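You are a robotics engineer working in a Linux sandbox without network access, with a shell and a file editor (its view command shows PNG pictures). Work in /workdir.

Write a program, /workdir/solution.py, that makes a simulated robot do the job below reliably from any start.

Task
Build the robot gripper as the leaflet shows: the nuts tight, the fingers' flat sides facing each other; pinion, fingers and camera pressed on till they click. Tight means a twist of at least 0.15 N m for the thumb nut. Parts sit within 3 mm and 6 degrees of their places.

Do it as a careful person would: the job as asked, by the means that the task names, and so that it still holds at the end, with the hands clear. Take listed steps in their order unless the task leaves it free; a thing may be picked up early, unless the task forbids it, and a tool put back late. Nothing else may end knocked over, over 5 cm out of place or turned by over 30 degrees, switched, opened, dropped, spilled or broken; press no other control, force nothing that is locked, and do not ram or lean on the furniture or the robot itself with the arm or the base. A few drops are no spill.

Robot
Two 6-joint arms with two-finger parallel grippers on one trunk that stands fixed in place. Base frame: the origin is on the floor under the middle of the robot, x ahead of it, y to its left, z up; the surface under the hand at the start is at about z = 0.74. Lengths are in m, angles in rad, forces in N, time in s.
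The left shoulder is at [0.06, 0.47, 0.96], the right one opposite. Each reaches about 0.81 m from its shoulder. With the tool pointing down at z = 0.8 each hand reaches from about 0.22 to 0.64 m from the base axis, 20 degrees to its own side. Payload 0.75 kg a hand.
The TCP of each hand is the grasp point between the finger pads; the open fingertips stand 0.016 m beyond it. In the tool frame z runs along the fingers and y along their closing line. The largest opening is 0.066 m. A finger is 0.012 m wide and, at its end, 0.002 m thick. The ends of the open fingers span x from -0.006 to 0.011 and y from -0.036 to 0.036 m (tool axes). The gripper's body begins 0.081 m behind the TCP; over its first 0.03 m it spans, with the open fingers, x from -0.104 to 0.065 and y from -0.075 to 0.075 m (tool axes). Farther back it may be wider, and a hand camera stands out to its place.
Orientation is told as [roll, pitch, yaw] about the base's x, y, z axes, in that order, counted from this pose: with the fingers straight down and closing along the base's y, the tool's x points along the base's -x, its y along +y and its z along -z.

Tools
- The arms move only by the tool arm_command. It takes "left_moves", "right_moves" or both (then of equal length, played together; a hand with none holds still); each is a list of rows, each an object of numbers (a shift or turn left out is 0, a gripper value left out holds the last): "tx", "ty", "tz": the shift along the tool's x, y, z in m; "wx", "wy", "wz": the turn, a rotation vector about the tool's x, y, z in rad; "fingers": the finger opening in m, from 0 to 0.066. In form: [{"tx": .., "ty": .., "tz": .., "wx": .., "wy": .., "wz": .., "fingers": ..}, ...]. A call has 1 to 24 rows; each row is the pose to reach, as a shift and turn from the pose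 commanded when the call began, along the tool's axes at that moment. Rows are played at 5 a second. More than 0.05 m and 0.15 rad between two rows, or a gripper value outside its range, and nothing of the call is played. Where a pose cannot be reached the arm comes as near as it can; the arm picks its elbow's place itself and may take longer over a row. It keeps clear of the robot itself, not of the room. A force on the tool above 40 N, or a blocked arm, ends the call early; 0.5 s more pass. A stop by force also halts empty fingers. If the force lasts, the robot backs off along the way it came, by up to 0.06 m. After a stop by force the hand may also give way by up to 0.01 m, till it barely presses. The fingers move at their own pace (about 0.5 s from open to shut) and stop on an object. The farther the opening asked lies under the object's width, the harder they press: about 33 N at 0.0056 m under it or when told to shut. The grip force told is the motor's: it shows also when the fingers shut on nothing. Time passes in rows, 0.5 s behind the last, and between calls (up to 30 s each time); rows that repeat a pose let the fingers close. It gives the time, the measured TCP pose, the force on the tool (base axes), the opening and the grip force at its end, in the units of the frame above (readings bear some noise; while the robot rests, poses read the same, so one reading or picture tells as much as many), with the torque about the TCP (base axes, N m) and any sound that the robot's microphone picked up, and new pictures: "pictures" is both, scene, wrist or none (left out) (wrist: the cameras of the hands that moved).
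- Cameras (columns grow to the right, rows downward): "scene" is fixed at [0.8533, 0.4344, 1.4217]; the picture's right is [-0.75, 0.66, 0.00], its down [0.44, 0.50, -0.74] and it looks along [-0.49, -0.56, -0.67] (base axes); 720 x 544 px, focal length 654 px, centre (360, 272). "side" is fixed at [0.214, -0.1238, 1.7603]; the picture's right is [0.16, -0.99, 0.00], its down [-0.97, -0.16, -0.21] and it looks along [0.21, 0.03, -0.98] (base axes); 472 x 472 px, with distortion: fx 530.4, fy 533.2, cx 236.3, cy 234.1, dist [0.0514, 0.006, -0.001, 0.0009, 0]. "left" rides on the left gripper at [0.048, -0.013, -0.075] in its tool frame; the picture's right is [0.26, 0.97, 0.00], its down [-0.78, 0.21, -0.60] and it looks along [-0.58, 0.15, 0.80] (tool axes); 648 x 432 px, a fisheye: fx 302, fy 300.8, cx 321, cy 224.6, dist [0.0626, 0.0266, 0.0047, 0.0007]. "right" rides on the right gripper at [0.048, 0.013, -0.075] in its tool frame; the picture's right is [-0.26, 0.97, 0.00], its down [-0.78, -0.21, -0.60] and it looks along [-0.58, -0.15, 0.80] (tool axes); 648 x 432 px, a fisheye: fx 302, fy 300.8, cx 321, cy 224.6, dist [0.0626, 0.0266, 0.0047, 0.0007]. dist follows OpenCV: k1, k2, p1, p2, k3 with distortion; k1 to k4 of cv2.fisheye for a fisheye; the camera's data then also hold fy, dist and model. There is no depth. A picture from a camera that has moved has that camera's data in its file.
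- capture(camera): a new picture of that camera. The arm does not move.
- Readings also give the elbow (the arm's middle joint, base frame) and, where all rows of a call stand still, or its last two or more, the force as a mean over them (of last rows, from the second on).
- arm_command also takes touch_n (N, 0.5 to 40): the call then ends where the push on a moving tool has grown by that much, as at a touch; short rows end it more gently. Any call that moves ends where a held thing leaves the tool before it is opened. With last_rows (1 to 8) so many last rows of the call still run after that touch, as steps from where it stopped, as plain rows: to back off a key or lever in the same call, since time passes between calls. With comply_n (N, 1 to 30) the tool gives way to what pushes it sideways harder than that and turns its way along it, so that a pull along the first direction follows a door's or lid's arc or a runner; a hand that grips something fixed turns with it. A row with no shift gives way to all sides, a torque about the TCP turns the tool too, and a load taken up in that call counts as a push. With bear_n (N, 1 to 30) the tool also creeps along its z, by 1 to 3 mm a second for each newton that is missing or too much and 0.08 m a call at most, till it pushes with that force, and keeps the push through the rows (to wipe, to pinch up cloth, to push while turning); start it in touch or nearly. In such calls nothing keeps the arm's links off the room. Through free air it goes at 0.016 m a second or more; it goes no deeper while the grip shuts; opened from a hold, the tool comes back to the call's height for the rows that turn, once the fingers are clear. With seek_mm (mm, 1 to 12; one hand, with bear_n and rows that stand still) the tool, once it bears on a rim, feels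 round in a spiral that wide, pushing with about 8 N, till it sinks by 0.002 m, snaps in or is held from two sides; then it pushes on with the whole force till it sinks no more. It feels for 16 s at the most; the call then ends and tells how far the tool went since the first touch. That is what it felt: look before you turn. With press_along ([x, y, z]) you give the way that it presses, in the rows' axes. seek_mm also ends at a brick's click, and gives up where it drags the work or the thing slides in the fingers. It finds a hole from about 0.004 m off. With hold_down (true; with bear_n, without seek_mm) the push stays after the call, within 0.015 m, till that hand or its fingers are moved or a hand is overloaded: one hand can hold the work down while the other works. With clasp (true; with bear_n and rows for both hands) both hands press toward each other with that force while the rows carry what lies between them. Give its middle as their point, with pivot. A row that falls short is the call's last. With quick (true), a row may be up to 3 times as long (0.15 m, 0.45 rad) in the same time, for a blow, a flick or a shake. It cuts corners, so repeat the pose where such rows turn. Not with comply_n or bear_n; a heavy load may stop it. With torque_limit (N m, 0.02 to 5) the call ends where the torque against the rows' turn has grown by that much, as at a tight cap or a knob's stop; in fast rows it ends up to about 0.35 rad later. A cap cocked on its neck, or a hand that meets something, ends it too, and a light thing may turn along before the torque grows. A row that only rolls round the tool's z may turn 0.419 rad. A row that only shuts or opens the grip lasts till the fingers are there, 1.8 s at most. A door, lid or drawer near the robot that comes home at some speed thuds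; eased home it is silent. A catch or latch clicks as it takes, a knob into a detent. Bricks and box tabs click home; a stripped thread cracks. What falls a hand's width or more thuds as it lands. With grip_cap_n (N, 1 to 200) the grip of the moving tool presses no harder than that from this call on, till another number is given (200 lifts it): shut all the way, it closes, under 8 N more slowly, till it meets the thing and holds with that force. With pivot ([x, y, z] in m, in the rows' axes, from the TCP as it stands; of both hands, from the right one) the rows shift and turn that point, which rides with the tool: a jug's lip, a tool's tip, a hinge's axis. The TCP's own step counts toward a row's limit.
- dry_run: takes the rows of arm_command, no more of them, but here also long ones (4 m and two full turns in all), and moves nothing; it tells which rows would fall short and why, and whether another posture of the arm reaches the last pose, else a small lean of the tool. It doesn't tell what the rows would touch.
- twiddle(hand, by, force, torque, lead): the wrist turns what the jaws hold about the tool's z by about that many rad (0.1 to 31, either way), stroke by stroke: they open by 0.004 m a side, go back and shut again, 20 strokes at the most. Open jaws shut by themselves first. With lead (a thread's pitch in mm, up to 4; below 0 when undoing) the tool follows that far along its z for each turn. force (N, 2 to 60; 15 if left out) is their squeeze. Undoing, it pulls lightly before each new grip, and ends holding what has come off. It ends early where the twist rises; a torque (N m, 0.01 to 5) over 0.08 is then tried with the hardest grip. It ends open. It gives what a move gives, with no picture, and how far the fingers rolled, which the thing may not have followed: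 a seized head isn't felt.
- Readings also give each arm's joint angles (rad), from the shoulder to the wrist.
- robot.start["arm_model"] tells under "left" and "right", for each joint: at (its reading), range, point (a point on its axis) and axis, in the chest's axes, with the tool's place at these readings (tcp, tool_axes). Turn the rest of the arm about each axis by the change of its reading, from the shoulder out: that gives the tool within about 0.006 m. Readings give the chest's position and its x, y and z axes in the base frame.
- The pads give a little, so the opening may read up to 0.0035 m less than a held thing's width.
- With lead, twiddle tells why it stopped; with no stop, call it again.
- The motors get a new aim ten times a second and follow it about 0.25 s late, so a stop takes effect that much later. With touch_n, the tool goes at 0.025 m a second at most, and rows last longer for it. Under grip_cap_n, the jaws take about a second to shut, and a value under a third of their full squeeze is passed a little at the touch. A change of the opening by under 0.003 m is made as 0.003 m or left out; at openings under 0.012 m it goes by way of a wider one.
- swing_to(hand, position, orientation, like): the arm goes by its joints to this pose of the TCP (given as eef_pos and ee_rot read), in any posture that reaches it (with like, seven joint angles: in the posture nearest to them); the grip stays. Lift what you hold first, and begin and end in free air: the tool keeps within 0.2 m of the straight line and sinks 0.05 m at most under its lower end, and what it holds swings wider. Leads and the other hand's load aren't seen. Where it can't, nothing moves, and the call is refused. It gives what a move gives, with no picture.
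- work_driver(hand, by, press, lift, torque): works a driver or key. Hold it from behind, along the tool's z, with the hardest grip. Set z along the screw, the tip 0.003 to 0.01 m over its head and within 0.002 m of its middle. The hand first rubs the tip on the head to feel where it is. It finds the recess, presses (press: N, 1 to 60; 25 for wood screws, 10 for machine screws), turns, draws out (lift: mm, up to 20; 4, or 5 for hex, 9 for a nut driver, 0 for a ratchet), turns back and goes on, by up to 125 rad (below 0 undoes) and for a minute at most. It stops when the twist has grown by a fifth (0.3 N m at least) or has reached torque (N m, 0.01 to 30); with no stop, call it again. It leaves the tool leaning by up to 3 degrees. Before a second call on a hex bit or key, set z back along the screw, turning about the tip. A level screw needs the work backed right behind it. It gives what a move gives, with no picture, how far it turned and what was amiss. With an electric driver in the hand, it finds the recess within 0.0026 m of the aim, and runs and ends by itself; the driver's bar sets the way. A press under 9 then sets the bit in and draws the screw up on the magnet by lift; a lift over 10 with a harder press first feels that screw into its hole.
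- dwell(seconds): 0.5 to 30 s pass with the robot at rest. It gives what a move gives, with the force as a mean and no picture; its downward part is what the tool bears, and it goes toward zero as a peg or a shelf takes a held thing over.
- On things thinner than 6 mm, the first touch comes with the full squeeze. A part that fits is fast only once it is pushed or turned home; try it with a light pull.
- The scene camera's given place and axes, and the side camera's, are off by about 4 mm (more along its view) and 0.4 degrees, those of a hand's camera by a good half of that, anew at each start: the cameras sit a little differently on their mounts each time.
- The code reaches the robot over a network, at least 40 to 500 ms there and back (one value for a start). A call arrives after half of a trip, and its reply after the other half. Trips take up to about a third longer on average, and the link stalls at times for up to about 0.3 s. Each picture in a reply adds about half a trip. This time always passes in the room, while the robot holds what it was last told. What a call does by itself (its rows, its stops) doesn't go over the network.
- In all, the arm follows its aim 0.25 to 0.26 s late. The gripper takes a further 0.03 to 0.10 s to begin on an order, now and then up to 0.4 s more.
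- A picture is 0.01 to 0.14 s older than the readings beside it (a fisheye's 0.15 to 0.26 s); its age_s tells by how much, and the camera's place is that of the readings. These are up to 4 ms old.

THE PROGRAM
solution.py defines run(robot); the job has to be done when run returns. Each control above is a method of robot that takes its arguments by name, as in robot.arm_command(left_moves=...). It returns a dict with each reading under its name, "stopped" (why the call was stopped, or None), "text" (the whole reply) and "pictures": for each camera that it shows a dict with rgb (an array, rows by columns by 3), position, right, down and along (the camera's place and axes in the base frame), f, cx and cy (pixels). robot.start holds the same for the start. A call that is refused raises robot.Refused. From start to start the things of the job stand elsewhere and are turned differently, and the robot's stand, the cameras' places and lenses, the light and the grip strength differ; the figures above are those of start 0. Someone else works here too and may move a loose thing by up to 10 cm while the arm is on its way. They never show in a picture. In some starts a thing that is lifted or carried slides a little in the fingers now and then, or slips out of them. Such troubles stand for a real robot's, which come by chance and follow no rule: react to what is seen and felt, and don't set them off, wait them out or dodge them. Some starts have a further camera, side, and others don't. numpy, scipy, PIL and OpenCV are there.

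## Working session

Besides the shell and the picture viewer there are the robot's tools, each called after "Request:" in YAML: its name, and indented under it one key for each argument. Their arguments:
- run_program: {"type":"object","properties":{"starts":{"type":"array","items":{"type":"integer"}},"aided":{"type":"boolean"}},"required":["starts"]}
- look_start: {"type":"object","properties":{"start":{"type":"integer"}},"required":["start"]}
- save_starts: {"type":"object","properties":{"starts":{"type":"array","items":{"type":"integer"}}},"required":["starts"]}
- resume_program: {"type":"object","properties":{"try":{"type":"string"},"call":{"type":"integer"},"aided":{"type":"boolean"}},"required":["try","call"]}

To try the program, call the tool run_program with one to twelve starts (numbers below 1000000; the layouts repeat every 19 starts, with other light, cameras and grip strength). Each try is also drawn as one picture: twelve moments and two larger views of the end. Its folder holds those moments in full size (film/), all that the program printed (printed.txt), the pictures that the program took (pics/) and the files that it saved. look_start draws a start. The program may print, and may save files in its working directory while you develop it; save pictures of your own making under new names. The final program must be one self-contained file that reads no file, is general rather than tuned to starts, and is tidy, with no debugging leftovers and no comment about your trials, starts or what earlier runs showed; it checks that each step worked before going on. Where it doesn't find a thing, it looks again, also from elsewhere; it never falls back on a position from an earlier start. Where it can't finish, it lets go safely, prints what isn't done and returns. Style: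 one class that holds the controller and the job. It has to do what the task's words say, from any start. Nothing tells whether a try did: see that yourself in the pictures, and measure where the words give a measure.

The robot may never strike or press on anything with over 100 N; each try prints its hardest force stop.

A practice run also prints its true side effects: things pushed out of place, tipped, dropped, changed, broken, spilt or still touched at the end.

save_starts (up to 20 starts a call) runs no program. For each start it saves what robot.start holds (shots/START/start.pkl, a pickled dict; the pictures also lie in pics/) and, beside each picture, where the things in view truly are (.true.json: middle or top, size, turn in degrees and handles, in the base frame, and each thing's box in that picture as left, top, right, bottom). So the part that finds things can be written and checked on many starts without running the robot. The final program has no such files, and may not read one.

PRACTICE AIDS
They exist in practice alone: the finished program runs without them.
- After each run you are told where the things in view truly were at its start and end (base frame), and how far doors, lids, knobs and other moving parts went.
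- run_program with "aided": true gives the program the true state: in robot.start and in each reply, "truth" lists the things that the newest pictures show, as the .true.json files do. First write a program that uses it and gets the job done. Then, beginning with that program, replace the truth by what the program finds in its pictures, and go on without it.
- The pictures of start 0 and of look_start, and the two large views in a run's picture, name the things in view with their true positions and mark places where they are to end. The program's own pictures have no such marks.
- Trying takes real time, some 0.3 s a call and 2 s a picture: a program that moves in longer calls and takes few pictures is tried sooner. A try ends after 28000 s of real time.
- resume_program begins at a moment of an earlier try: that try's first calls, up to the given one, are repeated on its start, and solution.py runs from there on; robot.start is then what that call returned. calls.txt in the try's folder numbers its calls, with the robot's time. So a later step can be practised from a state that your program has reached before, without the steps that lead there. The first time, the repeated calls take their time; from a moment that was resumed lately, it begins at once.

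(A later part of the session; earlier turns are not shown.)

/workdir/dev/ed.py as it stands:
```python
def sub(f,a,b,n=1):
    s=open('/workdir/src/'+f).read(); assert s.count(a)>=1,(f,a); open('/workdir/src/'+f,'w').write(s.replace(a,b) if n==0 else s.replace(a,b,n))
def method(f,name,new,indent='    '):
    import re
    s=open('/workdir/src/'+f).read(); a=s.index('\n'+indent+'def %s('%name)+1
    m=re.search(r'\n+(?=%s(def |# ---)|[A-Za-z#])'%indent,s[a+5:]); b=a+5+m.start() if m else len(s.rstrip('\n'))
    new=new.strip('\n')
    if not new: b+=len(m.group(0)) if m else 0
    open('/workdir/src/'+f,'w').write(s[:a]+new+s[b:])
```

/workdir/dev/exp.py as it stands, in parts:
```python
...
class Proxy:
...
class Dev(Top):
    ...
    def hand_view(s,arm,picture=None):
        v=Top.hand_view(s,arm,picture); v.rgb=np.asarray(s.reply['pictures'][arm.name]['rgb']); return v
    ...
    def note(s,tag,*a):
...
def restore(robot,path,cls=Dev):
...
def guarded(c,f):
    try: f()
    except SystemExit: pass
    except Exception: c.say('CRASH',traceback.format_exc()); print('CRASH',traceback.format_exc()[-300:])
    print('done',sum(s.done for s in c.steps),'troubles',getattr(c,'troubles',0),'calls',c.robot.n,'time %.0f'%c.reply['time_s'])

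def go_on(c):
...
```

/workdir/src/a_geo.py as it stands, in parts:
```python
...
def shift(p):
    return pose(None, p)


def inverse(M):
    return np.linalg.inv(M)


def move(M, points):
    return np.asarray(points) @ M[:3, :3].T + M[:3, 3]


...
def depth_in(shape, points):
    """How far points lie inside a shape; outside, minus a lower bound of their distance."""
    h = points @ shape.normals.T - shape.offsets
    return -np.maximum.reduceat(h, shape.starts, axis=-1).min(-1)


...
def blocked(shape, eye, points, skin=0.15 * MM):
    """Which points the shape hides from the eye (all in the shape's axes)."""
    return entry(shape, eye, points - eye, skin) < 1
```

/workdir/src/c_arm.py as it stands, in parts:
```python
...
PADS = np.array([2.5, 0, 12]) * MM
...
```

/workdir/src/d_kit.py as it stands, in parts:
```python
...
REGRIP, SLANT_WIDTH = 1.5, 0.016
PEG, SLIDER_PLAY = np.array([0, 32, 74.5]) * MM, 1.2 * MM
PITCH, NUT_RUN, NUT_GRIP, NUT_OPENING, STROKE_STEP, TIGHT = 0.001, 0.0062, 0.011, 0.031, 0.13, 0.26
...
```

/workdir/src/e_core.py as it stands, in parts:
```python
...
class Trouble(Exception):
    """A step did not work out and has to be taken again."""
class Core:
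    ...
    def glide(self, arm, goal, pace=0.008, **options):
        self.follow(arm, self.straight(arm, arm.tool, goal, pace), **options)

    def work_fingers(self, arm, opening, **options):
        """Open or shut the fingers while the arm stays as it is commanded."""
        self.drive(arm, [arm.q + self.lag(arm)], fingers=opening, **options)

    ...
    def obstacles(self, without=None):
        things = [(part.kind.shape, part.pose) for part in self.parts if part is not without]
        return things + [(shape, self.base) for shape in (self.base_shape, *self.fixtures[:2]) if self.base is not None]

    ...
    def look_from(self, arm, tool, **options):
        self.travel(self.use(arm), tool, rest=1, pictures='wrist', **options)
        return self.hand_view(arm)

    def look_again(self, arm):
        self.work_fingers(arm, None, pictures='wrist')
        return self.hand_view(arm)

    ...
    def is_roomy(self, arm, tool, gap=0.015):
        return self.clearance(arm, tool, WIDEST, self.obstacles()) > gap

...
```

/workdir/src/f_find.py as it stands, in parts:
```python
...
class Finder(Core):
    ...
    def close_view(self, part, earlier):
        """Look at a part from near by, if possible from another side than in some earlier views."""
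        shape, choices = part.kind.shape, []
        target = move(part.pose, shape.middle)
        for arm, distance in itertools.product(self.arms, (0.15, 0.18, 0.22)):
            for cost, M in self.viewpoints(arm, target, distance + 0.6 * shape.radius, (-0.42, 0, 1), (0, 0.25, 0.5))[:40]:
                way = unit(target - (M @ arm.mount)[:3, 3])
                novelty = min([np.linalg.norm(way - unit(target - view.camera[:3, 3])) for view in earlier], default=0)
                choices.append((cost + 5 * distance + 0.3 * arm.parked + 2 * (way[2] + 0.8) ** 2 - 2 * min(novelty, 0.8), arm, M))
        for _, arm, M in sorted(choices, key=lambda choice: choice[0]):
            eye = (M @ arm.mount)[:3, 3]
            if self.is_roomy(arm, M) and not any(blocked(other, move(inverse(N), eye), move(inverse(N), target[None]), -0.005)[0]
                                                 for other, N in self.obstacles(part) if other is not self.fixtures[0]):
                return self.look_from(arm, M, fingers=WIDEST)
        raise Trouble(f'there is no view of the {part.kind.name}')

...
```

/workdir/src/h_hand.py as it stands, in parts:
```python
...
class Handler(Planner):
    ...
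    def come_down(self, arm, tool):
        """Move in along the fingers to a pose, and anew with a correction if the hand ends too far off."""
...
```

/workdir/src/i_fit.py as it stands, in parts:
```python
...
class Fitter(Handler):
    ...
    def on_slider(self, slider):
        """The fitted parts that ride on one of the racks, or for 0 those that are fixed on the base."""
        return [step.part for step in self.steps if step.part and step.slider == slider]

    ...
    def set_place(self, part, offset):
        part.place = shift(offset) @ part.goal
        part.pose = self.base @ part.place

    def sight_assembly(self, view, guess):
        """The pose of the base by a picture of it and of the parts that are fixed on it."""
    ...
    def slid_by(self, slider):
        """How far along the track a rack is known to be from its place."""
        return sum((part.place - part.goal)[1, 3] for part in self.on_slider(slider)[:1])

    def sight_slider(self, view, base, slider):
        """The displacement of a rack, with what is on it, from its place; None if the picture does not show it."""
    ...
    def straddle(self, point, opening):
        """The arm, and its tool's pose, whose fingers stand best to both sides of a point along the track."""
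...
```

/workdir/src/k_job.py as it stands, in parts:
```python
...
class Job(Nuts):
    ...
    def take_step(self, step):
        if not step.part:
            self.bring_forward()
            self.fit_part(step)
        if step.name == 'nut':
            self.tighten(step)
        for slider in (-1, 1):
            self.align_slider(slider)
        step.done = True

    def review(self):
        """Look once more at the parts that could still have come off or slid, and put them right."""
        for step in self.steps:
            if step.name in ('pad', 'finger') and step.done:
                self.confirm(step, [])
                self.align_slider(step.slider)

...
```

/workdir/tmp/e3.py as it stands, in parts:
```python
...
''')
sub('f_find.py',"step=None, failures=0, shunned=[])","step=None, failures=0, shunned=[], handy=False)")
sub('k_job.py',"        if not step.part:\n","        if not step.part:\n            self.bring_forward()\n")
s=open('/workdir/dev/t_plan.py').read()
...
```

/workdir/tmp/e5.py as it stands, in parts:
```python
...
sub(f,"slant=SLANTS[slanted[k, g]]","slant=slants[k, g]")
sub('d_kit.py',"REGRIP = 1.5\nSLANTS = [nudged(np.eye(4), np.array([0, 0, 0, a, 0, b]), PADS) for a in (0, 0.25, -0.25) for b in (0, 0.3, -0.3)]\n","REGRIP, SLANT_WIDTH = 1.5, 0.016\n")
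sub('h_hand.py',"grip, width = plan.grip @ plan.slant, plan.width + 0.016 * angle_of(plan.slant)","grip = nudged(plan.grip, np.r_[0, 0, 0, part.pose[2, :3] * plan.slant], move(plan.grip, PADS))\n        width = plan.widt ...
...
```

```bash
cd /workdir; cat src/i_fit.py
```

```text
from h_hand import *


class Fitter(Handler):

    # ------------------------------------------------------------ watching the work

    def on_slider(self, slider):
        """The fitted parts that ride on one of the racks, or for 0 those that are fixed on the base."""
        return [step.part for step in self.steps if step.part and step.slider == slider]

    def assembly(self, *without):
        """The base and the fitted parts, with their poses in the base's axes."""
        return [(self.base_shape, np.eye(4))] + [(step.part.kind.shape, step.part.place) for step in self.steps
                                                 if step.part and not any(step.part is part for part in without)]

    def held(self, view, base):
        """What the hand of a view holds, with its pose in the base's axes."""
        load = view.arm.load
        return [(load.kind.shape, inverse(base) @ view.tool @ load.hold)] if load else []

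    def set_place(self, part, offset):
        part.place = shift(offset) @ part.goal
        part.pose = self.base @ part.place

    def sight_assembly(self, view, guess):
        """The pose of the base by a picture of it and of the parts that are fixed on it."""
        sliding = self.on_slider(-1) + self.on_slider(1)
        others = [(shape, guess @ N) for shape, N in self.held(view, guess) + [(part.kind.shape, part.place) for part in sliding]]
        bodies, sights = self.assembly(*sliding), [(view, view.camera)]
        found = fit(bodies, guess, sights, np.repeat([0.002, 0.01], 3), (5, 4, 3, 2, 1.5, 1, 1), None, others)
        if found.support < 0.45:
            for start in [self.base] + [shift(0.003 * way) @ guess for way in (X, -X, Y, -Y, UP)]:
                other = fit(bodies, start, sights, np.repeat([0.003, 0.03], 3), (7, 5, 3, 2, 1.5, 1, 1), None, others)
                found = max(found, other, key=lambda item: item.support)
        self.note('assembly', view, found, guess)
        return found.pose

    def slid_by(self, slider):
        """How far along the track a rack is known to be from its place."""
        return sum((part.place - part.goal)[1, 3] for part in self.on_slider(slider)[:1])

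    def sight_slider(self, view, base, slider):
        """The displacement of a rack, with what is on it, from its place; None if the picture does not show it."""
        group, camera, ys = self.on_slider(slider), inverse(base) @ view.camera, slider * np.arange(-13, 11) * MM
        bodies, others = [(part.kind.shape, part.goal) for part in group], self.assembly(*group) + self.held(view, base)
        patch = make_patch(view, camera, move(group[0].goal, group[0].kind.shape.middle), 0.048, 100)
        counts, sums = colour_fills(patch, [[(shape, shift(Y * y) @ N) for shape, N in bodies] for y in ys], others)
        best = np.argmax(sums - 1.5 * np.abs(ys - self.slid_by(slider)) / MM)
        found = fit(bodies, shift(Y * ys[best]), [(view, camera)], (0.0004, 0.0015, 0.0004, 0.004, 0.008, 0.01),
                    (3, 2, 1.5, 1, 1), None, others)
        self.note('slider', view, base, slider, found, bodies, ys[best], counts[best], sums[best])
        if sums[best] < 30 + 0.25 * counts[best]:
            return None
        for part in group:
            self.set_place(part, Y * (move(found.pose, PEG * (1, slider, 1))[1] - PEG[1] * slider))
        return found.pose

    def sight_part(self, view, base, part):
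        """By a picture: whether a fitted part is there at all, and whether it sits where it should."""
        shape, camera, others = part.kind.shape, inverse(base) @ view.camera, self.assembly(part)
        found = fit([(shape, np.eye(4))], part.place, [(view, camera)], np.repeat([0.002, 0.03], 3), (5, 4, 3, 2, 1.5, 1, 1),
                    None, others)
        patch = make_patch(view, camera, move(found.pose, shape.middle), 1.1 * shape.radius, 64)
        (count,), (total,) = colour_fills(patch, [[(shape, found.pose)]], others)
        off = np.linalg.norm(move(found.pose, shape.middle) - move(part.place, shape.middle))
        there = found.support + 0.4 * total / (count + 30) > 0.5 and found.count > 30
        self.note('placed', view, part, found, base, total / (count + 30))
        return there, there and off < 3 * MM and unlike(part.kind, found.pose, part.place) < 0.1 + 0.1 * part.kind.round

    def check_part(self, part, views, strictly=True):
        """Tell by these views, and if they leave doubt by further ones, whether a fitted part is on its place."""
        for k in range(3):
            if k == len(views):
                views.append(self.close_view(part, views))
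            base = self.sight_assembly(views[k], self.base)
            for slider in filter(self.on_slider, (-1, 1)):
                self.sight_slider(views[k], base, slider)
            if self.sight_part(views[k], base, part)[strictly]:
                return True
        return False

    def confirm(self, step, views):
        """Count a fitted part as loose again if it is not seen on its place."""
        part = step.part
        if not self.check_part(part, views, not part.kind.clicks and step.name != 'nut' and step.doubts < 2):
            part.step, step.part, step.done = None, None, False
            step.doubts += 1
            raise Trouble(f'the {step.name} is not on its place')

    def observe(self, arm, job):
        """From the last picture: how far the held part is from its goal, in the base's axes."""
        view = self.hand_view(arm)
        self.check_hold(arm, view)
        job.base = self.sight_assembly(view, job.base)
        if job.step.slider and self.on_slider(job.step.slider):
            seen, mouth = self.sight_slider(view, job.base, job.step.slider), job.place[:3, 3] + UP * job.step.depth
            way = Y * self.slid_by(job.step.slider) if seen is None else move(seen, mouth) - mouth
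            job.goal = shift(way * (1, 1, 0)) @ job.place
        return self.misplacement(arm, job)

    def misplacement(self, arm, job):
        at = inverse(job.base) @ arm.tool @ arm.load.hold
        return np.r_[at[:3, 3] - job.goal[:3, 3], turn_vector(at[:3, :3] @ job.goal[:3, :3].T)]

    # ------------------------------------------------------------ fitting a part

    def joints_for(self, arm, job, offset):
        """The joint angles that put the held part at an offset from its goal, by what was learnt so far."""
        M = shift(offset) @ job.goal
        return backward(arm.shoulder, self.base @ nudged(M, job.bias, M[:3, 3]) @ inverse(arm.load.hold))

    def push(self, arm, force):
        """The lead of the joints that makes the hand press its part down with a force."""
        return -force * jacobian(arm.shoulder, arm.q, (arm.tool @ arm.load.hold)[:3, 3])[2] / STIFFNESS

    def land(self, arm, job, aside, high, low, in_air=False):
        """Hop to one height over the goal and come down to another, each joint always from the same side; learn from it."""
        top, end = (self.joints_for(arm, job, np.r_[aside, height]) for height in (high, low))
        (sag, friction), level = leads(arm, end), np.array([1, 0, 0, 1, 0, 1])
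        drag = friction * np.where(level, 1, np.sign(end - top))
        rise = backward(arm.shoulder, shift((0, 0, max(0, high - self.misplacement(arm, job)[2]))) @ arm.tool)
        aims = [rise + sag - drag * (1 - level)] * 2 + [top + sag - drag * (1 + level)]
        n = int((high - low) / 0.002) + 1
        aims += [top + (end - top) * k / n + sag + drag * (1 - 3 * level * max(0, 1 - k / 3)) for k in range(1, n + 1)]
        meant, hold = shift(np.r_[aside, low]) @ job.goal, arm.load.hold
        self.drive(arm, aims + aims[-1:], pictures='wrist')
        off = self.observe(arm, job)
        at = inverse(job.base) @ arm.tool @ hold
        error = np.r_[(at - meant)[:3, 3] * (1, 1, in_air), turn_vector(at[:3, :3] @ meant[:3, :3].T)]
        limit = np.repeat([0.008, 0.06], 3)
        job.bias = np.clip(job.bias - error * max(0.35, 0.8 / (1 + job.landings / 2)), -limit, limit)
        job.landings += 1
        self.note('try', job, off, arm, aside)
        return off

    def approach(self, arm, job):
        """Bring the held part just over its goal; gives how far it is from that goal."""
        depth, at_goal = job.step.depth, self.base @ job.goal @ inverse(arm.load.hold)
        self.travel(arm, shift((0, 0, depth + 0.018)) @ at_goal, rest=1, pictures='wrist')
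        self.observe(arm, job)
        if not np.isfinite(strain(arm, self.joints_for(arm, job, UP * depth))):
            raise Trouble(f'the {job.step.name} cannot reach its place as it is held')
        return self.land(arm, job, (0, 0), depth + 0.015, depth + 0.007, True)

    def likely_spots(self, misses):
        """Where to try next, beside where the goal is seen: the likeliest spot that the misses so far leave."""
        steps = np.linspace(-2.5, 2.5, 21) * MM
        grid = np.stack(np.meshgrid(steps, steps), -1)
        chance = np.exp(-0.5 * (grid ** 2).sum(-1) / (0.7 * MM) ** 2)
        for miss in misses:
            chance *= 1 - 0.7 * np.exp(-0.5 * ((grid - miss) ** 2).sum(-1) / (0.45 * MM) ** 2)
        return grid.reshape(-1, 2)[cv2.GaussianBlur(chance, (0, 0), 2).argmax()]

    def engage(self, arm, job):
        """Set the part down on its place again and again till it goes in, and let it sink; gives the height left."""
        depth = job.step.depth
        while job.landings < 45:
            off = self.land(arm, job, self.likely_spots(job.misses), depth + 0.007, depth - 0.006)
            if self.has_clicked(job):
                return 0
            if off[2] < depth - 0.0022 and np.hypot(*off[:2]) < job.kind.play:
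                left = self.sink(arm, job, off[2])
                if left < off[2] - 0.003 or left < job.kind.drop + 0.003 or self.has_clicked(job):
                    return left
            job.misses.append(off[:2])
        raise Trouble(f'the {job.step.name} does not go on')

    def has_clicked(self, job):
        return job.kind.clicks and 'snap' in self.sounds

    def sink(self, arm, job, height):
        """Lower a part that has gone in till it meets something; gives the height left."""
        start, whole = arm.tool, height - job.kind.drop + (0 if job.kind.drop else 0.003)
        stages = max(1, int(np.ceil(whole / 0.007)))
        for k in range(stages):
            a, b = (shift(-UP * max(whole, 0) * i / stages) @ start for i in (k, k + 1))
            self.follow(arm, self.straight(arm, a, b, 0.002), rest=1)
            if arm.tool[2, 3] - b[2, 3] > 0.0045:
                break
        self.note('sink', job, arm, height - start[2, 3] + arm.tool[2, 3])
        return height - start[2, 3] + arm.tool[2, 3]

    def press(self, arm, job, left):
        """Press the part home, harder stage by stage till it clicks if it is one that does; tells whether it is home."""
        start, lead = arm.tool, self.lag(arm) - leads(arm, arm.q)[0]
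        for force in job.kind.forces:
            if self.has_clicked(job) or arm.force[2] > 32 or (start - arm.tool)[2, 3] > max(left, 0) + 0.004:
                break
            q = backward(arm.shoulder, shift(UP * (arm.tool - start)[2, 3]) @ start)
            before, lead = lead, self.push(arm, force)
            stopped = self.send(arm, [q + leads(arm, q)[0] + before + (lead - before) * share for share in (0.4, 0.7, 1, 1)])
            self.note('press', job, arm, force, (arm.tool - start)[2, 3])
            if stopped:
                break
        self.relax(arm, pictures='wrist')
        if job.kind.clicks:
            return self.has_clicked(job)
        off = self.observe(arm, job)
        self.note('home', job, off, arm)
        return -0.004 < off[2] < job.kind.drop + 0.0035 and np.hypot(*off[:2]) < job.kind.play

    def fit_part(self, step):
        arm, goal = self.fetch(step)
        arm.load.job = Rec(step=step, kind=arm.load.kind, base=self.base, place=goal, goal=goal, bias=np.r_[UP * 0.0015, 0, 0, 0],
                           landings=0, misses=[], caught=False)
        self.note('fetched', step, arm, arm.load.job)
        self.finish_part(arm, arm.load.job)

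    def finish_part(self, arm, job):
        self.sounds = ''
        if job.step.name == 'nut':
            return self.start_nut(arm, job)
        self.approach(arm, job)
        if not any(self.press(arm, job, self.engage(arm, job)) for _ in range(3)):
            raise Trouble(f'the {job.step.name} does not go home')
        self.leave(arm, job)
        self.glide(arm, self.raised(arm, arm.tool, 0.02), fingers=WIDEST, rest=1, pictures='wrist')
        self.confirm(job.step, [self.hand_view(arm)])

    def leave(self, arm, job):
        """Let go of a part that is on its place."""
        part, step = arm.load.part, job.step
        gap = next((gap for gap in (0.005, 0.003) if self.clearance(
            arm, arm.tool, min(WIDEST, arm.load.width + 2 * gap), self.obstacles(), False) > MM), 0.002)
        offset = Y * self.slid_by(step.slider) + UP * NUT_RUN * (step.name == 'nut')
        part.step, step.part, part.goal = step, part, job.place
        try:
            self.let_go(arm, gap)
        finally:
            self.set_place(part, offset)

    # ------------------------------------------------------------ the racks' places along the track

    def straddle(self, point, opening):
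        """The arm, and its tool's pose, whose fingers stand best to both sides of a point along the track."""
        options, things = [], self.obstacles()
        for arm, yaw, tilt in itertools.product(self.arms, (0, np.pi), (0, 0.15, -0.15, 0.3, -0.3, 0.45, -0.45, 0.6, -0.6)):
            R = rot_z(yaw) @ DOWN @ rot_y(tilt)
            tool = self.base @ pose(R, point - R @ PADS)
            cost = strain(arm, backward(arm.shoulder, np.array([tool, shift(UP * 0.05) @ tool]))).max() + 2 * tilt ** 2
            options.append((cost + 0.1 * arm.parked, arm, tool))
        for cost, arm, tool in sorted(options, key=lambda option: option[0]):
            if np.isfinite(cost) and self.clearance(arm, tool, opening, things) > 0.5 * MM:
                return arm, tool
        raise Trouble('no hand has room to shift the rack')

    def align_slider(self, slider):
        """Nudge a rack along the track to its place, with one closing finger of an empty hand."""
        half = 0.009 if len(self.on_slider(slider)) > 1 else 0.0048
        for _ in range(6):
            y = self.slid_by(slider)
            if abs(y) < SLIDER_PLAY:
                return
            way, step = -np.sign(y), min(abs(y), 0.006)
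            target, opening = PEG * (1, slider, 1) + Y * (y + way * step), 2 * (half + step + 0.006)
            arm, tool = self.straddle(target + Y * way * 0.002, opening)
            view = self.look_from(arm, tool @ shift((0, 0, -0.025)), fingers=opening)
            base = self.sight_assembly(view, self.base)
            self.sight_slider(view, base, slider)
            if abs(self.slid_by(slider) - y) > 0.0015 or abs(self.slid_by(slider)) < SLIDER_PLAY:
                continue
            if not self.come_down(arm, shift(move(base, target) - move(self.base, target)) @ tool):
                raise Trouble('the hand met something beside the rack')
            base = self.sight_assembly(self.look_again(arm), base)
            ahead = way * (move(inverse(base) @ arm.tool, PADS) - target)[1]
            self.work_fingers(arm, 2 * (half + max(ahead, 0.001)))
            self.note('nudge', arm, y, ahead)
            self.work_fingers(arm, opening)
            for part in self.on_slider(slider):
                self.set_place(part, Y * (y + way * step))
            self.glide(arm, arm.tool @ shift((0, 0, -0.025)), rest=1, pictures='wrist')
            view = self.hand_view(arm)
            self.sight_slider(view, self.sight_assembly(view, base), slider)
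        if abs(self.slid_by(slider)) > 2 * SLIDER_PLAY:
            raise Trouble('a rack does not stay on its place')
```

```bash
cd /workdir; cat > solution.py <<'E'
import sys; sys.path.insert(0,'/workdir/dev')
from exp import *
def run(robot):
    c=restore(robot,'/workdir/runs/033_start0/ck_done10.pkl'); go_on(c)
E
cat dev/dbg.py | head -40
```

```text
import sys,os,pickle,time,copy
sys.path.insert(0,'/workdir/src'); sys.path.insert(0,'/workdir/dev')
import glob,importlib
_top=importlib.import_module(sorted(os.path.basename(f)[:-3] for f in glob.glob('/workdir/src/?_*.py'))[-1]); globals().update({k:v for k,v in vars(_top).items() if not k.startswith('__')})
import lib
np.set_printoptions(precision=2,suppress=True,linewidth=200)
def pr(M): return twist_of(M)*[1000,1000,1000,57.3,57.3,57.3]
def overlay(view,groups,camera=None,k=2,crop=True,pad=25,g=0.75):
    camera=view.camera if camera is None else camera
    rgb=view.rgb if hasattr(view,'rgb') else view.image.astype('u1'); P=[]
    for n,bodies in enumerate(groups):
        p=[project(view.lens,move(inverse(camera),x[2])) for x in seen_pieces(bodies,np.eye(4),view,camera,(),None)]
        P.append(np.vstack(p) if p else np.zeros((0,2)))
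    a,b=np.zeros(2,int),np.array(rgb.shape[1::-1])
    if crop and len(P[0]): a=np.maximum(P[0].min(0).astype(int)-pad,0); b=P[0].max(0).astype(int)+pad
    im=lib.up(rgb[a[1]:b[1],a[0]:b[0]],k,g)
    for p,c in zip(P,[(0,255,0),(255,0,255),(0,255,255)]*9):
        for q in (p-a+0.5)*k-0.5: cv2.circle(im,tuple(int(round(t*16)) for t in q),9,c,-1,cv2.LINE_AA,4)
    return np.ascontiguousarray(im[::-1,::-1])
def show(ims,n,f='/workdir/tmp/a.png',W=1600):
    g=lib.grid(ims,n)
    if g.shape[1]>W: g=cv2.resize(g,None,fx=W/g.shape[1],fy=W/g.shape[1],interpolation=cv2.INTER_AREA)
    lib.save(f,g)

NAMES={'servo':'servo','rack track':'track','rack':'rack','keeper strip':'keeper','fingertip pad':'pad','pinion':'pinion','finger':'finger','thumb nut':'nut','wrist camera':'camera'}
class FakeRobot:
    def __init__(s,n): s.start=pickle.load(open(f'/workdir/shots/{n%19}/start.pkl','rb'))
def truth_of(n):
    out={}
    for f in glob.glob(f'/workdir/shots/{n%19}/pics/*.true.json'):
        for t in __import__('json').load(open(f))['things']:
            if t['name'] in NAMES: out[(t['name'],tuple(t['centre']))]=t
    return list(out.values())
def compare(parts,truth):
    for t in truth:
        c=[p for p in parts if p.kind.name==NAMES[t['name']]]
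        d=[(move(p.pose,p.kind.shape.middle)-t['centre'])*1e3 for p in c]
        if not c or min(np.linalg.norm(x) for x in d)>15: print('   MISSING',t['name'],t['centre'],t['tilt']); continue
        i=np.argmin([np.linalg.norm(x) for x in d]); p=c[i]; tilt=np.degrees(np.arccos(p.pose[2,2]))
        bad=abs(tilt-t['tilt'])>8 and not(p.kind.name=='keeper' and tilt>170)
```

Request:
resume_program:
  try: "033_start0"
  call: 531

```text
start 0: the program ran to its end; ended at 2067 s after 214 calls; force stops 0; side effects: none; picture: runs/034_start0/film.png
truly, at the start (base frame, m): servo middle [0.559, -0.009, 0.776], turned 127.0 degrees; rack track middle [0.348, 0.115, 0.758], turned -90.0 degrees; rack middle [0.328, -0.158, 0.763], turned 104.0 degrees; keeper strip middle [0.506, 0.115, 0.764], turned -90.0 degrees; fingertip pad middle [0.375, -0.343, 0.761], turned -147.0 degrees; rack middle [0.359, -0.423, 0.763], turned -11.0 degrees; keeper strip middle [0.552, 0.115, 0.764], turned -90.0 degrees; fingertip pad middle [0.294, -0.239, 0.761], turned -22.0 degrees; pinion middle [0.386, 0.238, 0.758], turned 90.0 degrees; finger middle [0.433, -0.255, 0.782], turned -90.0 degrees; finger middle [0.433, -0.31, 0.782], turned -90.0 degrees; thumb nut middle [0.538, -0.343, 0.758], turned -116.0 degrees; thumb nut middle [0.54, -0.073, 0.758], turned -53.0 degrees; thumb nut middle [0.478, -0.407, 0.758], turned 142.0 degrees; thumb nut middle [0.526, -0.242, 0.758], turned -81.0 degrees; wrist camera middle [0.476, 0.259, 0.771], turned 28.0 degrees
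truly, at the end (base frame, m): servo middle [0.464, -0.111, 0.782], turned -90.0 degrees; rack track middle [0.464, -0.099, 0.8], turned -90.0 degrees; rack middle [0.469, -0.11, 0.811], turned 90.0 degrees; keeper strip middle [0.486, -0.099, 0.809], turned 90.0 degrees; fingertip pad middle [0.464, -0.072, 0.874], turned 90.0 degrees; rack middle [0.46, -0.088, 0.811], turned -90.0 degrees; keeper strip middle [0.441, -0.099, 0.809], turned -90.0 degrees; fingertip pad middle [0.464, -0.126, 0.874], turned -90.0 degrees; pinion middle [0.464, -0.1, 0.809], turned -175.0 degrees; finger middle [0.464, -0.131, 0.848], turned 90.0 degrees; finger middle [0.464, -0.067, 0.848], turned -90.0 degrees; thumb nut middle [0.441, -0.037, 0.819], turned 130.0 degrees; thumb nut middle [0.486, -0.037, 0.819], turned 7.0 degrees; thumb nut middle [0.441, -0.161, 0.819], turned 166.0 degrees; thumb nut middle [0.486, -0.161, 0.819], turned -54.0 degrees; wrist camera middle [0.415, -0.1, 0.781], turned -90.0 degrees
done 16 troubles 9 calls 745 time 2067
```

```bash
cd /workdir; grep -v "^\[[0-9 ]*\]   \(hold\|assembly\|turned\|creep\)" runs/034_start0/log.txt | grep -v "STROKE\|anchor\|down" | cut -c1-170 | head -150
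```

```text
[532 1515] inspect finger 0.98 rival 0.74 tilt 0 [ -30. -155.   32.] #237
[532 1515] MOVE finger right final [0, 0] elbow [np.float64(1.55), np.float64(0.94)] w 16 [ 0. -3. 25.]
[533 1520] hover 1.02 [ 0.5  0.8 -0.5  0.2  0.1  0.7] #238
[535 1523] shut right [0.8 0.2 0.1 0.1 0.3 0.1] open 14.9 of 16.0 33.0
[536 1525] ck held11 536
[538 1533]   slider -1 y 7 fill 54/147 sup 0.40 n 27 [ 0.2  6.2 -0. ] [ 0.  -0.   0.1] #242
[539 1536]   slider -1 y 7 fill 85/161 sup 0.54 n 29 [0.2 6.6 0. ] [-0.  -0.   0.1] #245
[539 1536] TRY finger 1 [-0.1 -5.6] aim [0. 0.] z 8.4 [0.1 0.2 0.5] enc 870.2 Fz 3.0 bias [-0.1  0.2  0.3] 
[540 1540]   slider -1 y 8 fill 143/231 sup 0.56 n 54 [0.2 6.9 0. ] [ 0.  -0.   0.2] #248
[540 1540] TRY finger 2 [0.1 0.9] aim [0. 0.] z -2.0 [-0.1 -0.2  0.3] enc 859.9 Fz 12.8 bias [-0.1 -0.5  0.3] 
[541 1543]   slider -1 y 7 fill 147/185 sup 0.59 n 45 [-0.4  6.3 -0. ] [ 0.  -0.1 -0.2] #251
[541 1543] TRY finger 3 [-0.2 -0. ] aim [ 0.  -0.2] z -6.7 [0.  0.2 0.5] enc 855.3 Fz 2.3 bias [ 0.2 -0.3  0.3] 
[542 1545] SINK left -0.4 F [-0.8 -0.8  6.4] [  2  16  15   2 -10   3] 
[543 1546] PRESS 14 dz -0.3 F [-3.9 -2.1 11.3] 
[544 1548] PRESS 21 dz -1.2 F [ 5.1  5.3 21.6] ['heard: snap']
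[548 1553]   slider -1 y 6 fill 1091/1292 sup 0.68 n 376 [ 0.2  6.4 -0.2] [ 0.2  0.1 -0.1] #253
[548 1553]   slider 1 y 3 fill 646/752 sup 0.69 n 231 [ 0.6  2.2 -0. ] [-0.  -0.1  0.1] #254
[548 1553] PLACED finger sup 0.75 n 282 fill 0.89 [ 0.3 -0.1 -0.2] [ 0.4 -0.1 -0.6] #255
[549 1560]   slider -1 y 6 fill 1096/1364 sup 0.76 n 328 [0.4 6.3 0. ] [-0.1 -0.4  0.1] #257
[552 1565] NUDGE right 6.4 ahead 2.8 open 23.9 
[554 1568]   slider -1 y -1 fill 1060/1362 sup 0.68 n 392 [ 0.6 -0.8 -0.1] [ 0.  -0.4  0.3] #260
[555 1572]   slider 1 y 2 fill 664/683 sup 0.76 n 219 [0.5 2.  0.2] [ 0.  -0.2  0. ] #262
[558 1577] NUDGE right 2.2 ahead 0.9 open 11.8 
[560 1580]   slider 1 y -2 fill 632/672 sup 0.76 n 234 [ 0.6 -2.1  0.3] [ 0.  -0.1 -0.2] #265
[561 1582]   slider 1 y -2 fill 625/666 sup 0.75 n 235 [ 0.6 -2.   0.2] [-0.  -0.2 -0.1] #267
[564 1587] NUDGE right -2.1 ahead 2.0 open 13.9 
[566 1590]   slider 1 y 3 fill 663/706 sup 0.73 n 220 [0.7 3.4 0.2] [ 0.1 -0.2 -0.3] #270
[567 1593]   slider 1 y 4 fill 653/697 sup 0.75 n 207 [0.7 3.5 0.2] [ 0.  -0.2 -0.4] #272
[570 1598] NUDGE right 3.4 ahead 1.9 open 13.9 
[572 1601]   slider 1 y -4 fill 601/645 sup 0.77 n 234 [ 0.2 -3.9  0.1] [ 0.  -0.2 -0.2] #275
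[573 1603]   slider 1 y -4 fill 592/650 sup 0.75 n 234 [ 0.2 -3.9  0.1] [ 0.  -0.2 -0.3] #277
[576 1608] NUDGE right -3.9 ahead 2.5 open 14.9 
[578 1611]   slider 1 y 3 fill 672/709 sup 0.77 n 223 [0.3 3.2 0.1] [ 0.1 -0.2 -0. ] #280
[579 1614]   slider 1 y 3 fill 654/691 sup 0.79 n 221 [0.3 3.2 0.1] [ 0.  -0.2 -0. ] #282
[582 1619] NUDGE right 3.2 ahead 2.5 open 14.9 
[584 1621]   slider 1 y -5 fill 602/629 sup 0.75 n 230 [ 0.4 -4.5  0.1] [-0.1 -0.2  0.1] #285
[585 1624]   slider 1 y -5 fill 597/640 sup 0.70 n 231 [ 0.4 -4.7  0.2] [ 0.  -0.2  0.1] #287
[590 1632] NUDGE right -4.5 ahead 2.9 open 15.8 
[592 1636]   slider 1 y 2 fill 664/705 sup 0.79 n 221 [0.5 2.6 0.3] [ 0.  -0.2 -0. ] #290
[592 1636] TROUBLE a rack does not stay on its place
[595 1642]   slider 1 y 3 fill 653/687 sup 0.77 n 207 [0.6 2.6 0.1] [-0.  -0.2 -0.1] #292
[600 1650] NUDGE right 2.6 ahead 1.2 open 11.8 
[602 1654]   slider 1 y -3 fill 616/657 sup 0.76 n 223 [ 0.3 -2.6  0.2] [ 0.  -0.2 -0.3] #295
[603 1656]   slider 1 y -3 fill 616/657 sup 0.73 n 236 [ 0.4 -2.6  0.2] [ 0.  -0.2 -0.3] #297
[610 1667] NUDGE right -2.6 ahead 3.1 open 15.8 
[612 1671]   slider 1 y 3 fill 657/704 sup 0.78 n 222 [0.5 2.8 0.1] [ 0.1 -0.2 -0.3] #300
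[613 1673]   slider 1 y 3 fill 660/695 sup 0.76 n 214 [0.5 2.9 0.2] [ 0.  -0.2 -0.3] #302
[616 1678] NUDGE right 2.8 ahead 1.7 open 12.7 
[618 1681]   slider 1 y -1 fill 639/672 sup 0.74 n 222 [ 0.6 -1.1  0.2] [ 0.  -0.2 -0.1] #305
[618 1681] DONE 11 finger cpu 39 mem 183
[618 1681] ck done11 618
[619 1686] inspect finger 0.98 rival 0.59 tilt 0 [ -29. -209.   32.] #306
[619 1686] MOVE finger right final [7, 8] elbow [np.float64(1.71), np.float64(0.81)] w 16 [ 0. -3. 25.]
[620 1692] hover 1.00 [ 0.4 -0.8 -0.7  0.  -0.   0.6] #307
[622 1695] shut right [ 0.2 -0.1  1.1 -0.1  0.   0. ] open 14.9 of 16.0 33.2
[623 1697] ck held12 623
[624 1702]   slider 1 y -2 fill 188/222 sup 0.61 n 68 [ 0.7 -1.6 -0.1] [-0.   0.1 -0.4] #311
[625 1705]   slider 1 y -2 fill 146/188 sup 0.54 n 67 [ 0.6 -1.6 -0.1] [-0.  -0.  -0.4] #314
[625 1705] TRY finger 1 [-0.3  0.2] aim [0. 0.] z 8.3 [ 0.1 -0.1  0.3] enc 867.6 Fz 2.9 bias [ 0.3 -0.2  0.5] 
[626 1709]   slider 1 y -3 fill 75/99 sup 0.45 n 43 [ 0.5 -1.6 -0.1] [-0.  -0.  -0.4] #317
[626 1709] TRY finger 2 [0.2 0.4] aim [0. 0.] z -4.8 [-0.  -0.5  0.6] enc 855.1 Fz 3.5 bias [ 0.2 -0.4  0.5] 
[628 1712] SINK left -0.8 F [ 5.2  3.6 10.3] [ 2 19  5 -4  1  1] 
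[629 1714] PRESS 14 dz -0.0 F [ 3.9  3.8 12.7] 
[630 1715] PRESS 21 dz -0.9 F [-1.7 -0.7 15.8] ['heard: snap']
[634 1720]   slider -1 y -1 fill 926/1211 sup 0.68 n 426 [ 0.5 -1.1 -0.2] [-0.1  0.2  0.6] #319
[634 1720]   slider 1 y -1 fill 860/1119 sup 0.67 n 387 [ 0.5 -0.6 -0.1] [-0.1 -0.  -0.9] #320
[634 1720] PLACED finger sup 0.70 n 279 fill 0.80 [ 0.4 -0.1 -0.3] [-0.3 -0.  -1.6] #321
[634 1720] DONE 12 finger cpu 46 mem 183
[634 1720] ck done12 634
[635 1726] inspect pad 1.00 rival 0.85 tilt 0 [-168. -137.   11.] #322
[635 1726] open end 0.76 1
[635 1726] MOVE pad right final [0, 0] elbow [np.float64(1.97), np.float64(0.91)] w 18 [ 0.  0. 11.]
[636 1731] hover 1.02 [-0.1 -0.4  0.7  0.4 -0.3  0.1] #323
[638 1734] shut right [ 0.3 -1.4 -0.   0.1 -0.   0.2] open 16.7 of 18.0 32.6
[639 1736] ck held13 639
[640 1740]   slider -1 y -1 fill 740/1139 sup 0.62 n 362 [ 0.6 -0.7 -0.1] [-0.2  0.1  0.4] #327
[641 1744]   slider -1 y -1 fill 717/1039 sup 0.58 n 309 [ 0.6 -0.8 -0.1] [-0.1  0.3  0.5] #330
[641 1744] TRY pad 1 [-0.4  1.1] aim [0. 0.] z 8.7 [-0.4 -0.  -0.3] enc 911.4 Fz 2.4 bias [ 0.2 -0.5  0.2] 
[642 1748]   slider -1 y -1 fill 597/910 sup 0.56 n 251 [ 0.9 -0.5 -0. ] [-0.1  0.5  0.7] #333
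[642 1748] TRY pad 2 [-0.3  0.7] aim [0. 0.] z -5.4 [0.3 0.2 0.2] enc 898.0 Fz 3.5 bias [ 0.  -1.1  0.2] 
[644 1752] SINK left -1.3 F [1.  0.1 6.2] [ 1 15 13 -1 -6 -4] 
[645 1753] PRESS 12 dz -0.3 F [ 3.   2.6 12.2] 
[646 1754] PRESS 22 dz -0.3 F [ 0.  -0.4 19.7] 
[647 1756]   slider -1 y 1 fill 509/807 sup 0.62 n 216 [ 0.8  0.9 -0.1] [-0.   0.4  0.6] #336
[647 1756] HOME [-0.1  0.6 -1.4] [0.3 0.3 0.4] F [-5.7 -5.3 -1.8] False
[650 1760]   slider -1 y 1 fill 883/1384 sup 0.64 n 308 [0.7 0.9 0. ] [-0.3  0.3  0.3] #338
[650 1760]   slider 1 y 0 fill 469/645 sup 0.60 n 283 [ 0.4 -0.5 -0.1] [-0.1  0.3 -1. ] #339
[650 1760] PLACED pad sup 0.72 n 122 fill 0.82 [1.  0.7 0.8] [ 0.1  1.  -0.5] #340
[650 1760] DONE 13 pad cpu 53 mem 185
[650 1760] ck done13 650
[651 1764] inspect pad 0.99 rival 0.65 tilt 0 [ -88. -242.   11.] #341
[651 1764] open end 0.76 1
[651 1764] MOVE pad right final [7, 8] elbow [np.float64(1.81), np.float64(0.77)] w 18 [ 0.  0. 11.]
[652 1771] hover 0.97 [-0.6 -0.1  1.   0.6  0.4 -2.7] #342
[654 1775] shut right [-0.7 -1.   0.8  0.2 -0.1  0. ] open 16.7 of 18.0 32.4
[655 1777] ck held14 655
[656 1782]   slider 1 y -1 fill 627/770 sup 0.57 n 241 [ 0.6 -0.6 -0. ] [-0.1 -0.1 -0.6] #346
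[657 1786]   slider 1 y -1 fill 509/673 sup 0.58 n 201 [ 0.6 -0.6 -0.1] [-0.1 -0.  -0.5] #349
[657 1786] TRY pad 1 [-0.3 -0.8] aim [0. 0.] z 5.5 [-0.2 -0.2  0.2] enc 907.8 Fz 2.9 bias [0.2 0.6 2.8] 
[658 1790]   slider 1 y -1 fill 441/598 sup 0.56 n 165 [ 0.7 -0.7  0. ] [-0.   0.2 -0.9] #352
[658 1790] TRY pad 2 [-0.3  1.8] aim [0. 0.] z -2.6 [ 0.3 -0.1  0.2] enc 899.8 Fz 6.5 bias [ 0.1 -0.3  2.8] 
[659 1793] SINK left 12.8 F [ 3.9  1.8 13. ] [ 5 23  9  2  1 -3] 
[660 1795]   slider 1 y 0 fill 502/663 sup 0.65 n 178 [ 0.7  0.3 -0.2] [-0.1  0.1 -0.5] #355
[660 1795] TRY pad 3 [ 0.4 -1.2] aim [0. 0.] z -3.2 [0.3 0.1 0.3] enc 899.4 Fz 4.8 bias [-0.  -0.3  2.8] 
[661 1798] SINK left 12.9 F [ 3.   2.6 10.6] [  3  18  20   1 -12  -1] 
[662 1801]   slider 1 y 0 fill 523/655 sup 0.63 n 178 [ 0.7  0.5 -0.2] [-0.1 -0.1 -0.6] #358
[662 1801] TRY pad 4 [-0.6 -1. ] aim [0. 0.] z -4.1 [-0.1  0.1 -0.1] enc 899.1 Fz 4.7 bias [ 0.3 -0.   2.8] 
[665 1806] SINK left -2.6 F [1.9 0.9 3. ] [ 3 15 10 -3 -4  6] 
[666 1808] PRESS 12 dz -0.6 F [ 3.6  3.9 11.3] 
[667 1809] PRESS 22 dz -0.7 F [-3.7 -3.9 17.1] 
[668 1810]   slider 1 y 0 fill 458/612 sup 0.59 n 179 [ 0.2  0.1 -0. ] [-0.  -0.3 -0.3] #361
[668 1810] HOME [0.1 0.4 1.4] [-1.8  1.  -0.7] F [7.9 8.1 2.2] False
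[671 1817]   slider -1 y 0 fill 885/1266 sup 0.68 n 322 [ 0.6  0.7 -0. ] [-0.2  0.2  0.3] #363
[671 1817]   slider 1 y 0 fill 899/1195 sup 0.66 n 293 [0.6 0.4 0.1] [ 0.   0.2 -1. ] #364
[671 1817] PLACED pad sup 0.71 n 122 fill 0.78 [0.7 0.1 1. ] [ 0.9  0.4 -1.4] #365
[671 1817] DONE 14 pad cpu 65 mem 185
[671 1817] ck done14 671
[673 1825] inspect camera 0.77 rival 0.00 tilt 7 [ 15. 358.  17.] #366
[674 1832] inspect camera 0.84 rival 0.75 tilt 0 [ 12. 360.  21.] #367
[675 1841] hover 0.87 [ 0.6  0.   0.2  0.3 -0.3 -0.2] #368
[677 1844] shut left [-0.7 -0.  -1.2 -0.1 -0.1 -0.2] open 24.8 of 26.0 32.9
[683 1857] inspect camera 0.97 rival 0.86 tilt 0 [-122.  120.   21.] #371
[683 1857] MOVE camera right final [8, 8] elbow [np.float64(0.83), np.float64(1.21)] w 26 [ 0.  0. 22.]
[686 1871] hover 1.00 [ 0.5  0.5 -0.9 -0.2 -0.7  0.2] #372
[688 1874] shut right [-1.2  0.5  1.5  0.  -0.3  0.1] open 24.8 of 26.0 33.1
[689 1876] ck held15 689
[691 1882] TRY camera 1 [-1.3  0.6] aim [0. 0.] z 7.1 [-0.   0.5  0.1] enc 809.4 Fz 2.3 bias [ 0.9 -0.5  1.4] 
[692 1885] TRY camera 2 [ 0.6 -0.1] aim [0. 0.] z -3.0 [0.4 0.2 0.1] enc 799.5 Fz 5.6 bias [ 0.6 -0.4  1.4] 
[694 1889] SINK left 3.4 F [-5.6 -5.4 14.2] [ -1  25  11  -4 -17   3] 
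[695 1890] PRESS 14 dz -0.2 F [ 0.2 -0.6 10.9] 
[696 1892] PRESS 21 dz -4.2 F [ 6.5  6.8 11.8] ['heard: snap']
[700 1897]   slider -1 y 1 fill 1277/1583 sup 0.66 n 433 [ 0.8  1.  -0.1] [-0.2 -0.5 -0.4] #381
[700 1897]   slider 1 y 1 fill 1061/1282 sup 0.71 n 415 [ 0.9  0.6 -0.3] [ 0.1 -0.4 -0.7] #382
[700 1897] PLACED camera sup 0.70 n 284 fill 0.78 [0.1 0.1 0.4] [ 0.3 -1.1 -0.6] #383
[700 1897] DONE 15 camera cpu 79 mem 228
[700 1897] ck done15 700
[701 1902]   slider -1 y 1 fill 1887/2261 sup 0.69 n 400 [ 0.6  0.8 -0.5] [ 0.4 -0.3  0.2] #385
[701 1902]   slider 1 y 1 fill 978/1131 sup 0.68 n 378 [ 0.4  0.4 -0.4] [ 0.3 -0.   0. ] #386
[701 1902] PLACED finger sup 0.76 n 133 fill 0.90 [ 0.9  0.3 -1.4] [ 0.1  0.1 -0.1] #387
[703 1912]   slider -1 y 0 fill 420/623 sup 0.84 n 146 [ 0.3  1.5 -0.1] [-0.   0.2  0. ] #389
[703 1912]   slider 1 y 0 fill 1949/2292 sup 0.70 n 280 [ 0.4  0.4 -0.3] [-0.2  0.  -0.3] #390
[703 1912] PLACED finger sup 0.88 n 108 fill 0.91 [0.4 0.  0. ] [-0.1 -0.1 -0.1] #391
[703 1912] TROUBLE there is no view of the pad
[707 1925]   slider -1 y 1 fill 1873/2265 sup 0.70 n 400 [ 0.7  0.8 -0.5] [ 0.4 -0.4  0.2] #393
[707 1925]   slider 1 y 1 fill 1012/1185 sup 0.69 n 398 [ 0.4  0.4 -0.4] [ 0.3 -0.1 -0.1] #394
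[707 1925] PLACED finger sup 0.82 n 131 fill 0.89 [ 1.1  0.6 -1.4] [ 0.2 -0.  -0.3] #395
[709 1935]   slider -1 y -1 fill 426/630 sup 0.84 n 146 [ 0.3  1.3 -0.2] [-0.   0.1  0. ] #397
[709 1935]   slider 1 y 0 fill 1933/2279 sup 0.70 n 279 [ 0.4  0.3 -0.3] [-0.2  0.1 -0.2] #398
[709 1935] PLACED finger sup 0.87 n 108 fill 0.91 [0.4 0.  0.1] [-0.  -0.2 -0.1] #399
[709 1935] TROUBLE there is no view of the pad
```

```bash
cd /workdir; cat > tmp/e1.py <<'E'
import sys; sys.path.insert(0,'/workdir/dev')
from ed import *
method('i_fit.py','align_slider','''
    def align_slider(self, slider, play):
        """Bring a rack back to its place along the track, between the closing fingers of an empty hand."""
        width = 0.018 if len(self.on_slider(slider)) > 1 else 0.0096
        for _ in range(6):
            y = self.slid_by(slider)
            if abs(y) < play:
                return
            left = y - np.clip(y, -0.007, 0.007)
            target, opening = PEG * (1, slider, 1) + Y * left, width + 2 * (abs(y - left) + 0.004)
            arm, tool = self.straddle(target, opening)
            view = self.look_from(arm, tool @ shift((0, 0, -0.025)), fingers=opening)
            base = self.sight_assembly(view, self.base)
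            self.sight_slider(view, base, slider)
            if abs(self.slid_by(slider) - y) > 0.0015 or abs(self.slid_by(slider)) < play:
                continue
            if not self.come_down(arm, shift(move(base, target) - move(self.base, target)) @ tool):
                raise Trouble('the hand met something beside the rack')
            for _ in range(3):
                base = self.sight_assembly(self.look_again(arm), base)
                aside = (move(inverse(base) @ arm.tool, PADS) - target)[1]
                if abs(aside) < 0.6 * MM:
                    break
                self.glide(arm, shift(-aside * base[:3, 1]) @ arm.tool, rest=1)
            self.work_fingers(arm, width)
            self.note('nudge', arm, y, aside)
            self.work_fingers(arm, opening)
            for part in self.on_slider(slider):
                self.set_place(part, Y * left)
            self.glide(arm, arm.tool @ shift((0, 0, -0.025)), rest=1, pictures='wrist')
            view = self.hand_view(arm)
            self.sight_slider(view, self.sight_assembly(view, base), slider)
        if abs(self.slid_by(slider)) > play + MM:
            raise Trouble('a rack does not stay on its place')
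''')
sub('d_kit.py',"PEG, SLIDER_PLAY = np.array([0, 32, 74.5]) * MM, 1.2 * MM","PEG, WORKING_PLAY, FINAL_PLAY = np.array([0, 32, 74.5]) * MM, 3.5 * MM, 1.5 * MM")
sub('k_job.py',"            self.align_slider(slider)\n","            self.align_slider(slider, WORKING_PLAY)\n")
sub('k_job.py',"self.align_slider(step.slider)","self.align_slider(step.slider, FINAL_PLAY)")
sub('f_find.py','''        target = move(part.pose, shape.middle)
        for arm, distance''','''        target = move(part.pose, shape.middle)
        things = [(other, inverse(N)) for other, N in self.obstacles(part)
                  if other is not self.fixtures[0] and depth_in(other, move(inverse(N), target)) < -0.006]
        for arm, distance''')
sub('f_find.py','''            if self.is_roomy(arm, M) and not any(blocked(other, move(inverse(N), eye), move(inverse(N), target[None]), -0.005)[0]
                                                 for other, N in self.obstacles(part) if other is not self.fixtures[0]):
''','''            if self.is_roomy(arm, M) and not any(blocked(other, move(back, eye), move(back, target[None]), -0.005)[0]
                                                 for other, back in things):
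''')
E
python tmp/e1.py; grep -n SLIDER_PLAY src/*; tail -5 runs/034_start0/log.txt | cut -c1-200
cat > solution.py <<'E'
import sys; sys.path.insert(0,'/workdir/dev')
from exp import *
def run(robot):
    c=Dev(Proxy(robot)); guarded(c,c.run)
E
free -m; cat /sys/fs/cgroup/memory.max 2>/dev/null
```

```text
[745 2067]   assembly sup 0.72 n 1556 [ 1.3  0.3  0.7  0.  -0.1 -0.2] #444
[745 2067]   slider -1 y 0 fill 407/607 sup 0.84 n 146 [ 0.3  1.5 -0.2] [-0.   0.2  0. ] #445
[745 2067]   slider 1 y 0 fill 1968/2310 sup 0.70 n 281 [ 0.4  0.4 -0.3] [-0.2  0.1 -0.2] #446
[745 2067] PLACED finger sup 0.88 n 108 fill 0.92 [0.4 0.2 0.2] [-0.1 -0.2 -0.1] #447
[745 2067] TROUBLE there is no view of the pad
               total        used        free      shared  buff/cache   available
Mem:            3984         327        3681          13         198        3656
Swap:              0           0           0grep: src/__pycache__: Is a directory
```

```bash
cd /workdir; cat > dev/build.py <<'E'
"""src/*.py -> one tidy file (default tmp/final.py)"""
import glob,re,sys,ast
out=sys.argv[1] if len(sys.argv)>1 else '/workdir/tmp/final.py'
HEAD='''"""Builds the robot gripper of the leaflet with two arms.

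The base serves as a calibration target for the arms and their cameras. The loose parts are found by their colours
and edges, turned over on the mat where no single grip takes them to their place, and fitted under the hand camera.
Every step is checked by sight, sound or twist, and taken again if it did not work.
"""
'''
tops,bodies=[],[]
for f in sorted(glob.glob('/workdir/src/?_*.py')):
    s=re.sub(r'^from \w+ import \*\n+','',open(f).read())
    s=re.sub(r'class Trouble\(Exception\):\n.*\n+','',s)
    m=re.match(r'class \w+(\(\w+\))?:\n+',s)
    (bodies if m else tops).append((s[m.end():] if m else s).rstrip('\n'))
body='\n\n'.join(bodies)
body=re.sub(r'\n\n    def note\(self, \*what\):\n        pass','',body)
body=re.sub(r'\n *self\.note\(.*','',body).replace('Trouble','RuntimeError')
text=HEAD+'\n\n\n'.join(tops)+'\n\n\n# ---------------------------------------------------------------- the controller and the job\n\nclass GripperBuilder:\n    """Moves the arms, keeps track of the parts and works through the leaflet."""\n\n'+body+'\n\n\ndef run(robot):\n    GripperBuilder(robot).run()\n'
open(out,'w').write(text)
tree=ast.parse(text)
names=[n.id for n in ast.walk(tree) if isinstance(n,ast.Name) and isinstance(n.ctx,ast.Load)]+[n.attr for n in ast.walk(tree) if isinstance(n,ast.Attribute) and isinstance(n.ctx,ast.Load)]
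defs=[n.name for n in ast.walk(tree) if isinstance(n,ast.FunctionDef)]
for d in set(defs):
    if d not in names and d not in('__init__',): print('unused def',d)
cls=[n for n in tree.body if isinstance(n,ast.ClassDef)][0]; ms=[n.name for n in cls.body if isinstance(n,ast.FunctionDef)]
for d in set(ms):
    if ms.count(d)>1: print('double',d)
for n in tree.body:
    if isinstance(n,ast.Assign):
        for t in ast.walk(n.targets[0]):
            if isinstance(t,ast.Name) and t.id not in names: print('unused const',t.id)
for fn in ast.walk(tree):
    if isinstance(fn,ast.FunctionDef):
        ld={n.id for n in ast.walk(fn) if isinstance(n,ast.Name) and isinstance(n.ctx,ast.Load)}
        for v in {n.id for n in ast.walk(fn) if isinstance(n,ast.Name) and isinstance(n.ctx,ast.Store)}|{a.arg for a in fn.args.args}:
            if v not in ld and v not in('_','self'): print('unused local',fn.name,v)
for a in {n.attr for n in ast.walk(tree) if isinstance(n,ast.Attribute) and isinstance(n.ctx,ast.Store)}|{k.arg for n in ast.walk(tree) if isinstance(n,ast.Call) and getattr(n.func,'id','')=='Rec' for k in n.keywords}:
    if a not in names: print('unused attr',a)
L=text.split('\n'); print(len(L),'lines; longest',max(map(len,L)),'over 130:',[i+1 for i,l in enumerate(L) if len(l)>130])
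E
python dev/build.py; (while true; do free -m | awk 'NR==2{print strftime("%T"),$3}'; sleep 120; done > tmp/mem.txt 2>&1 &)
```

```text
2222 lines; longest 137 over 130: [874, 1318, 1494, 1656]
```

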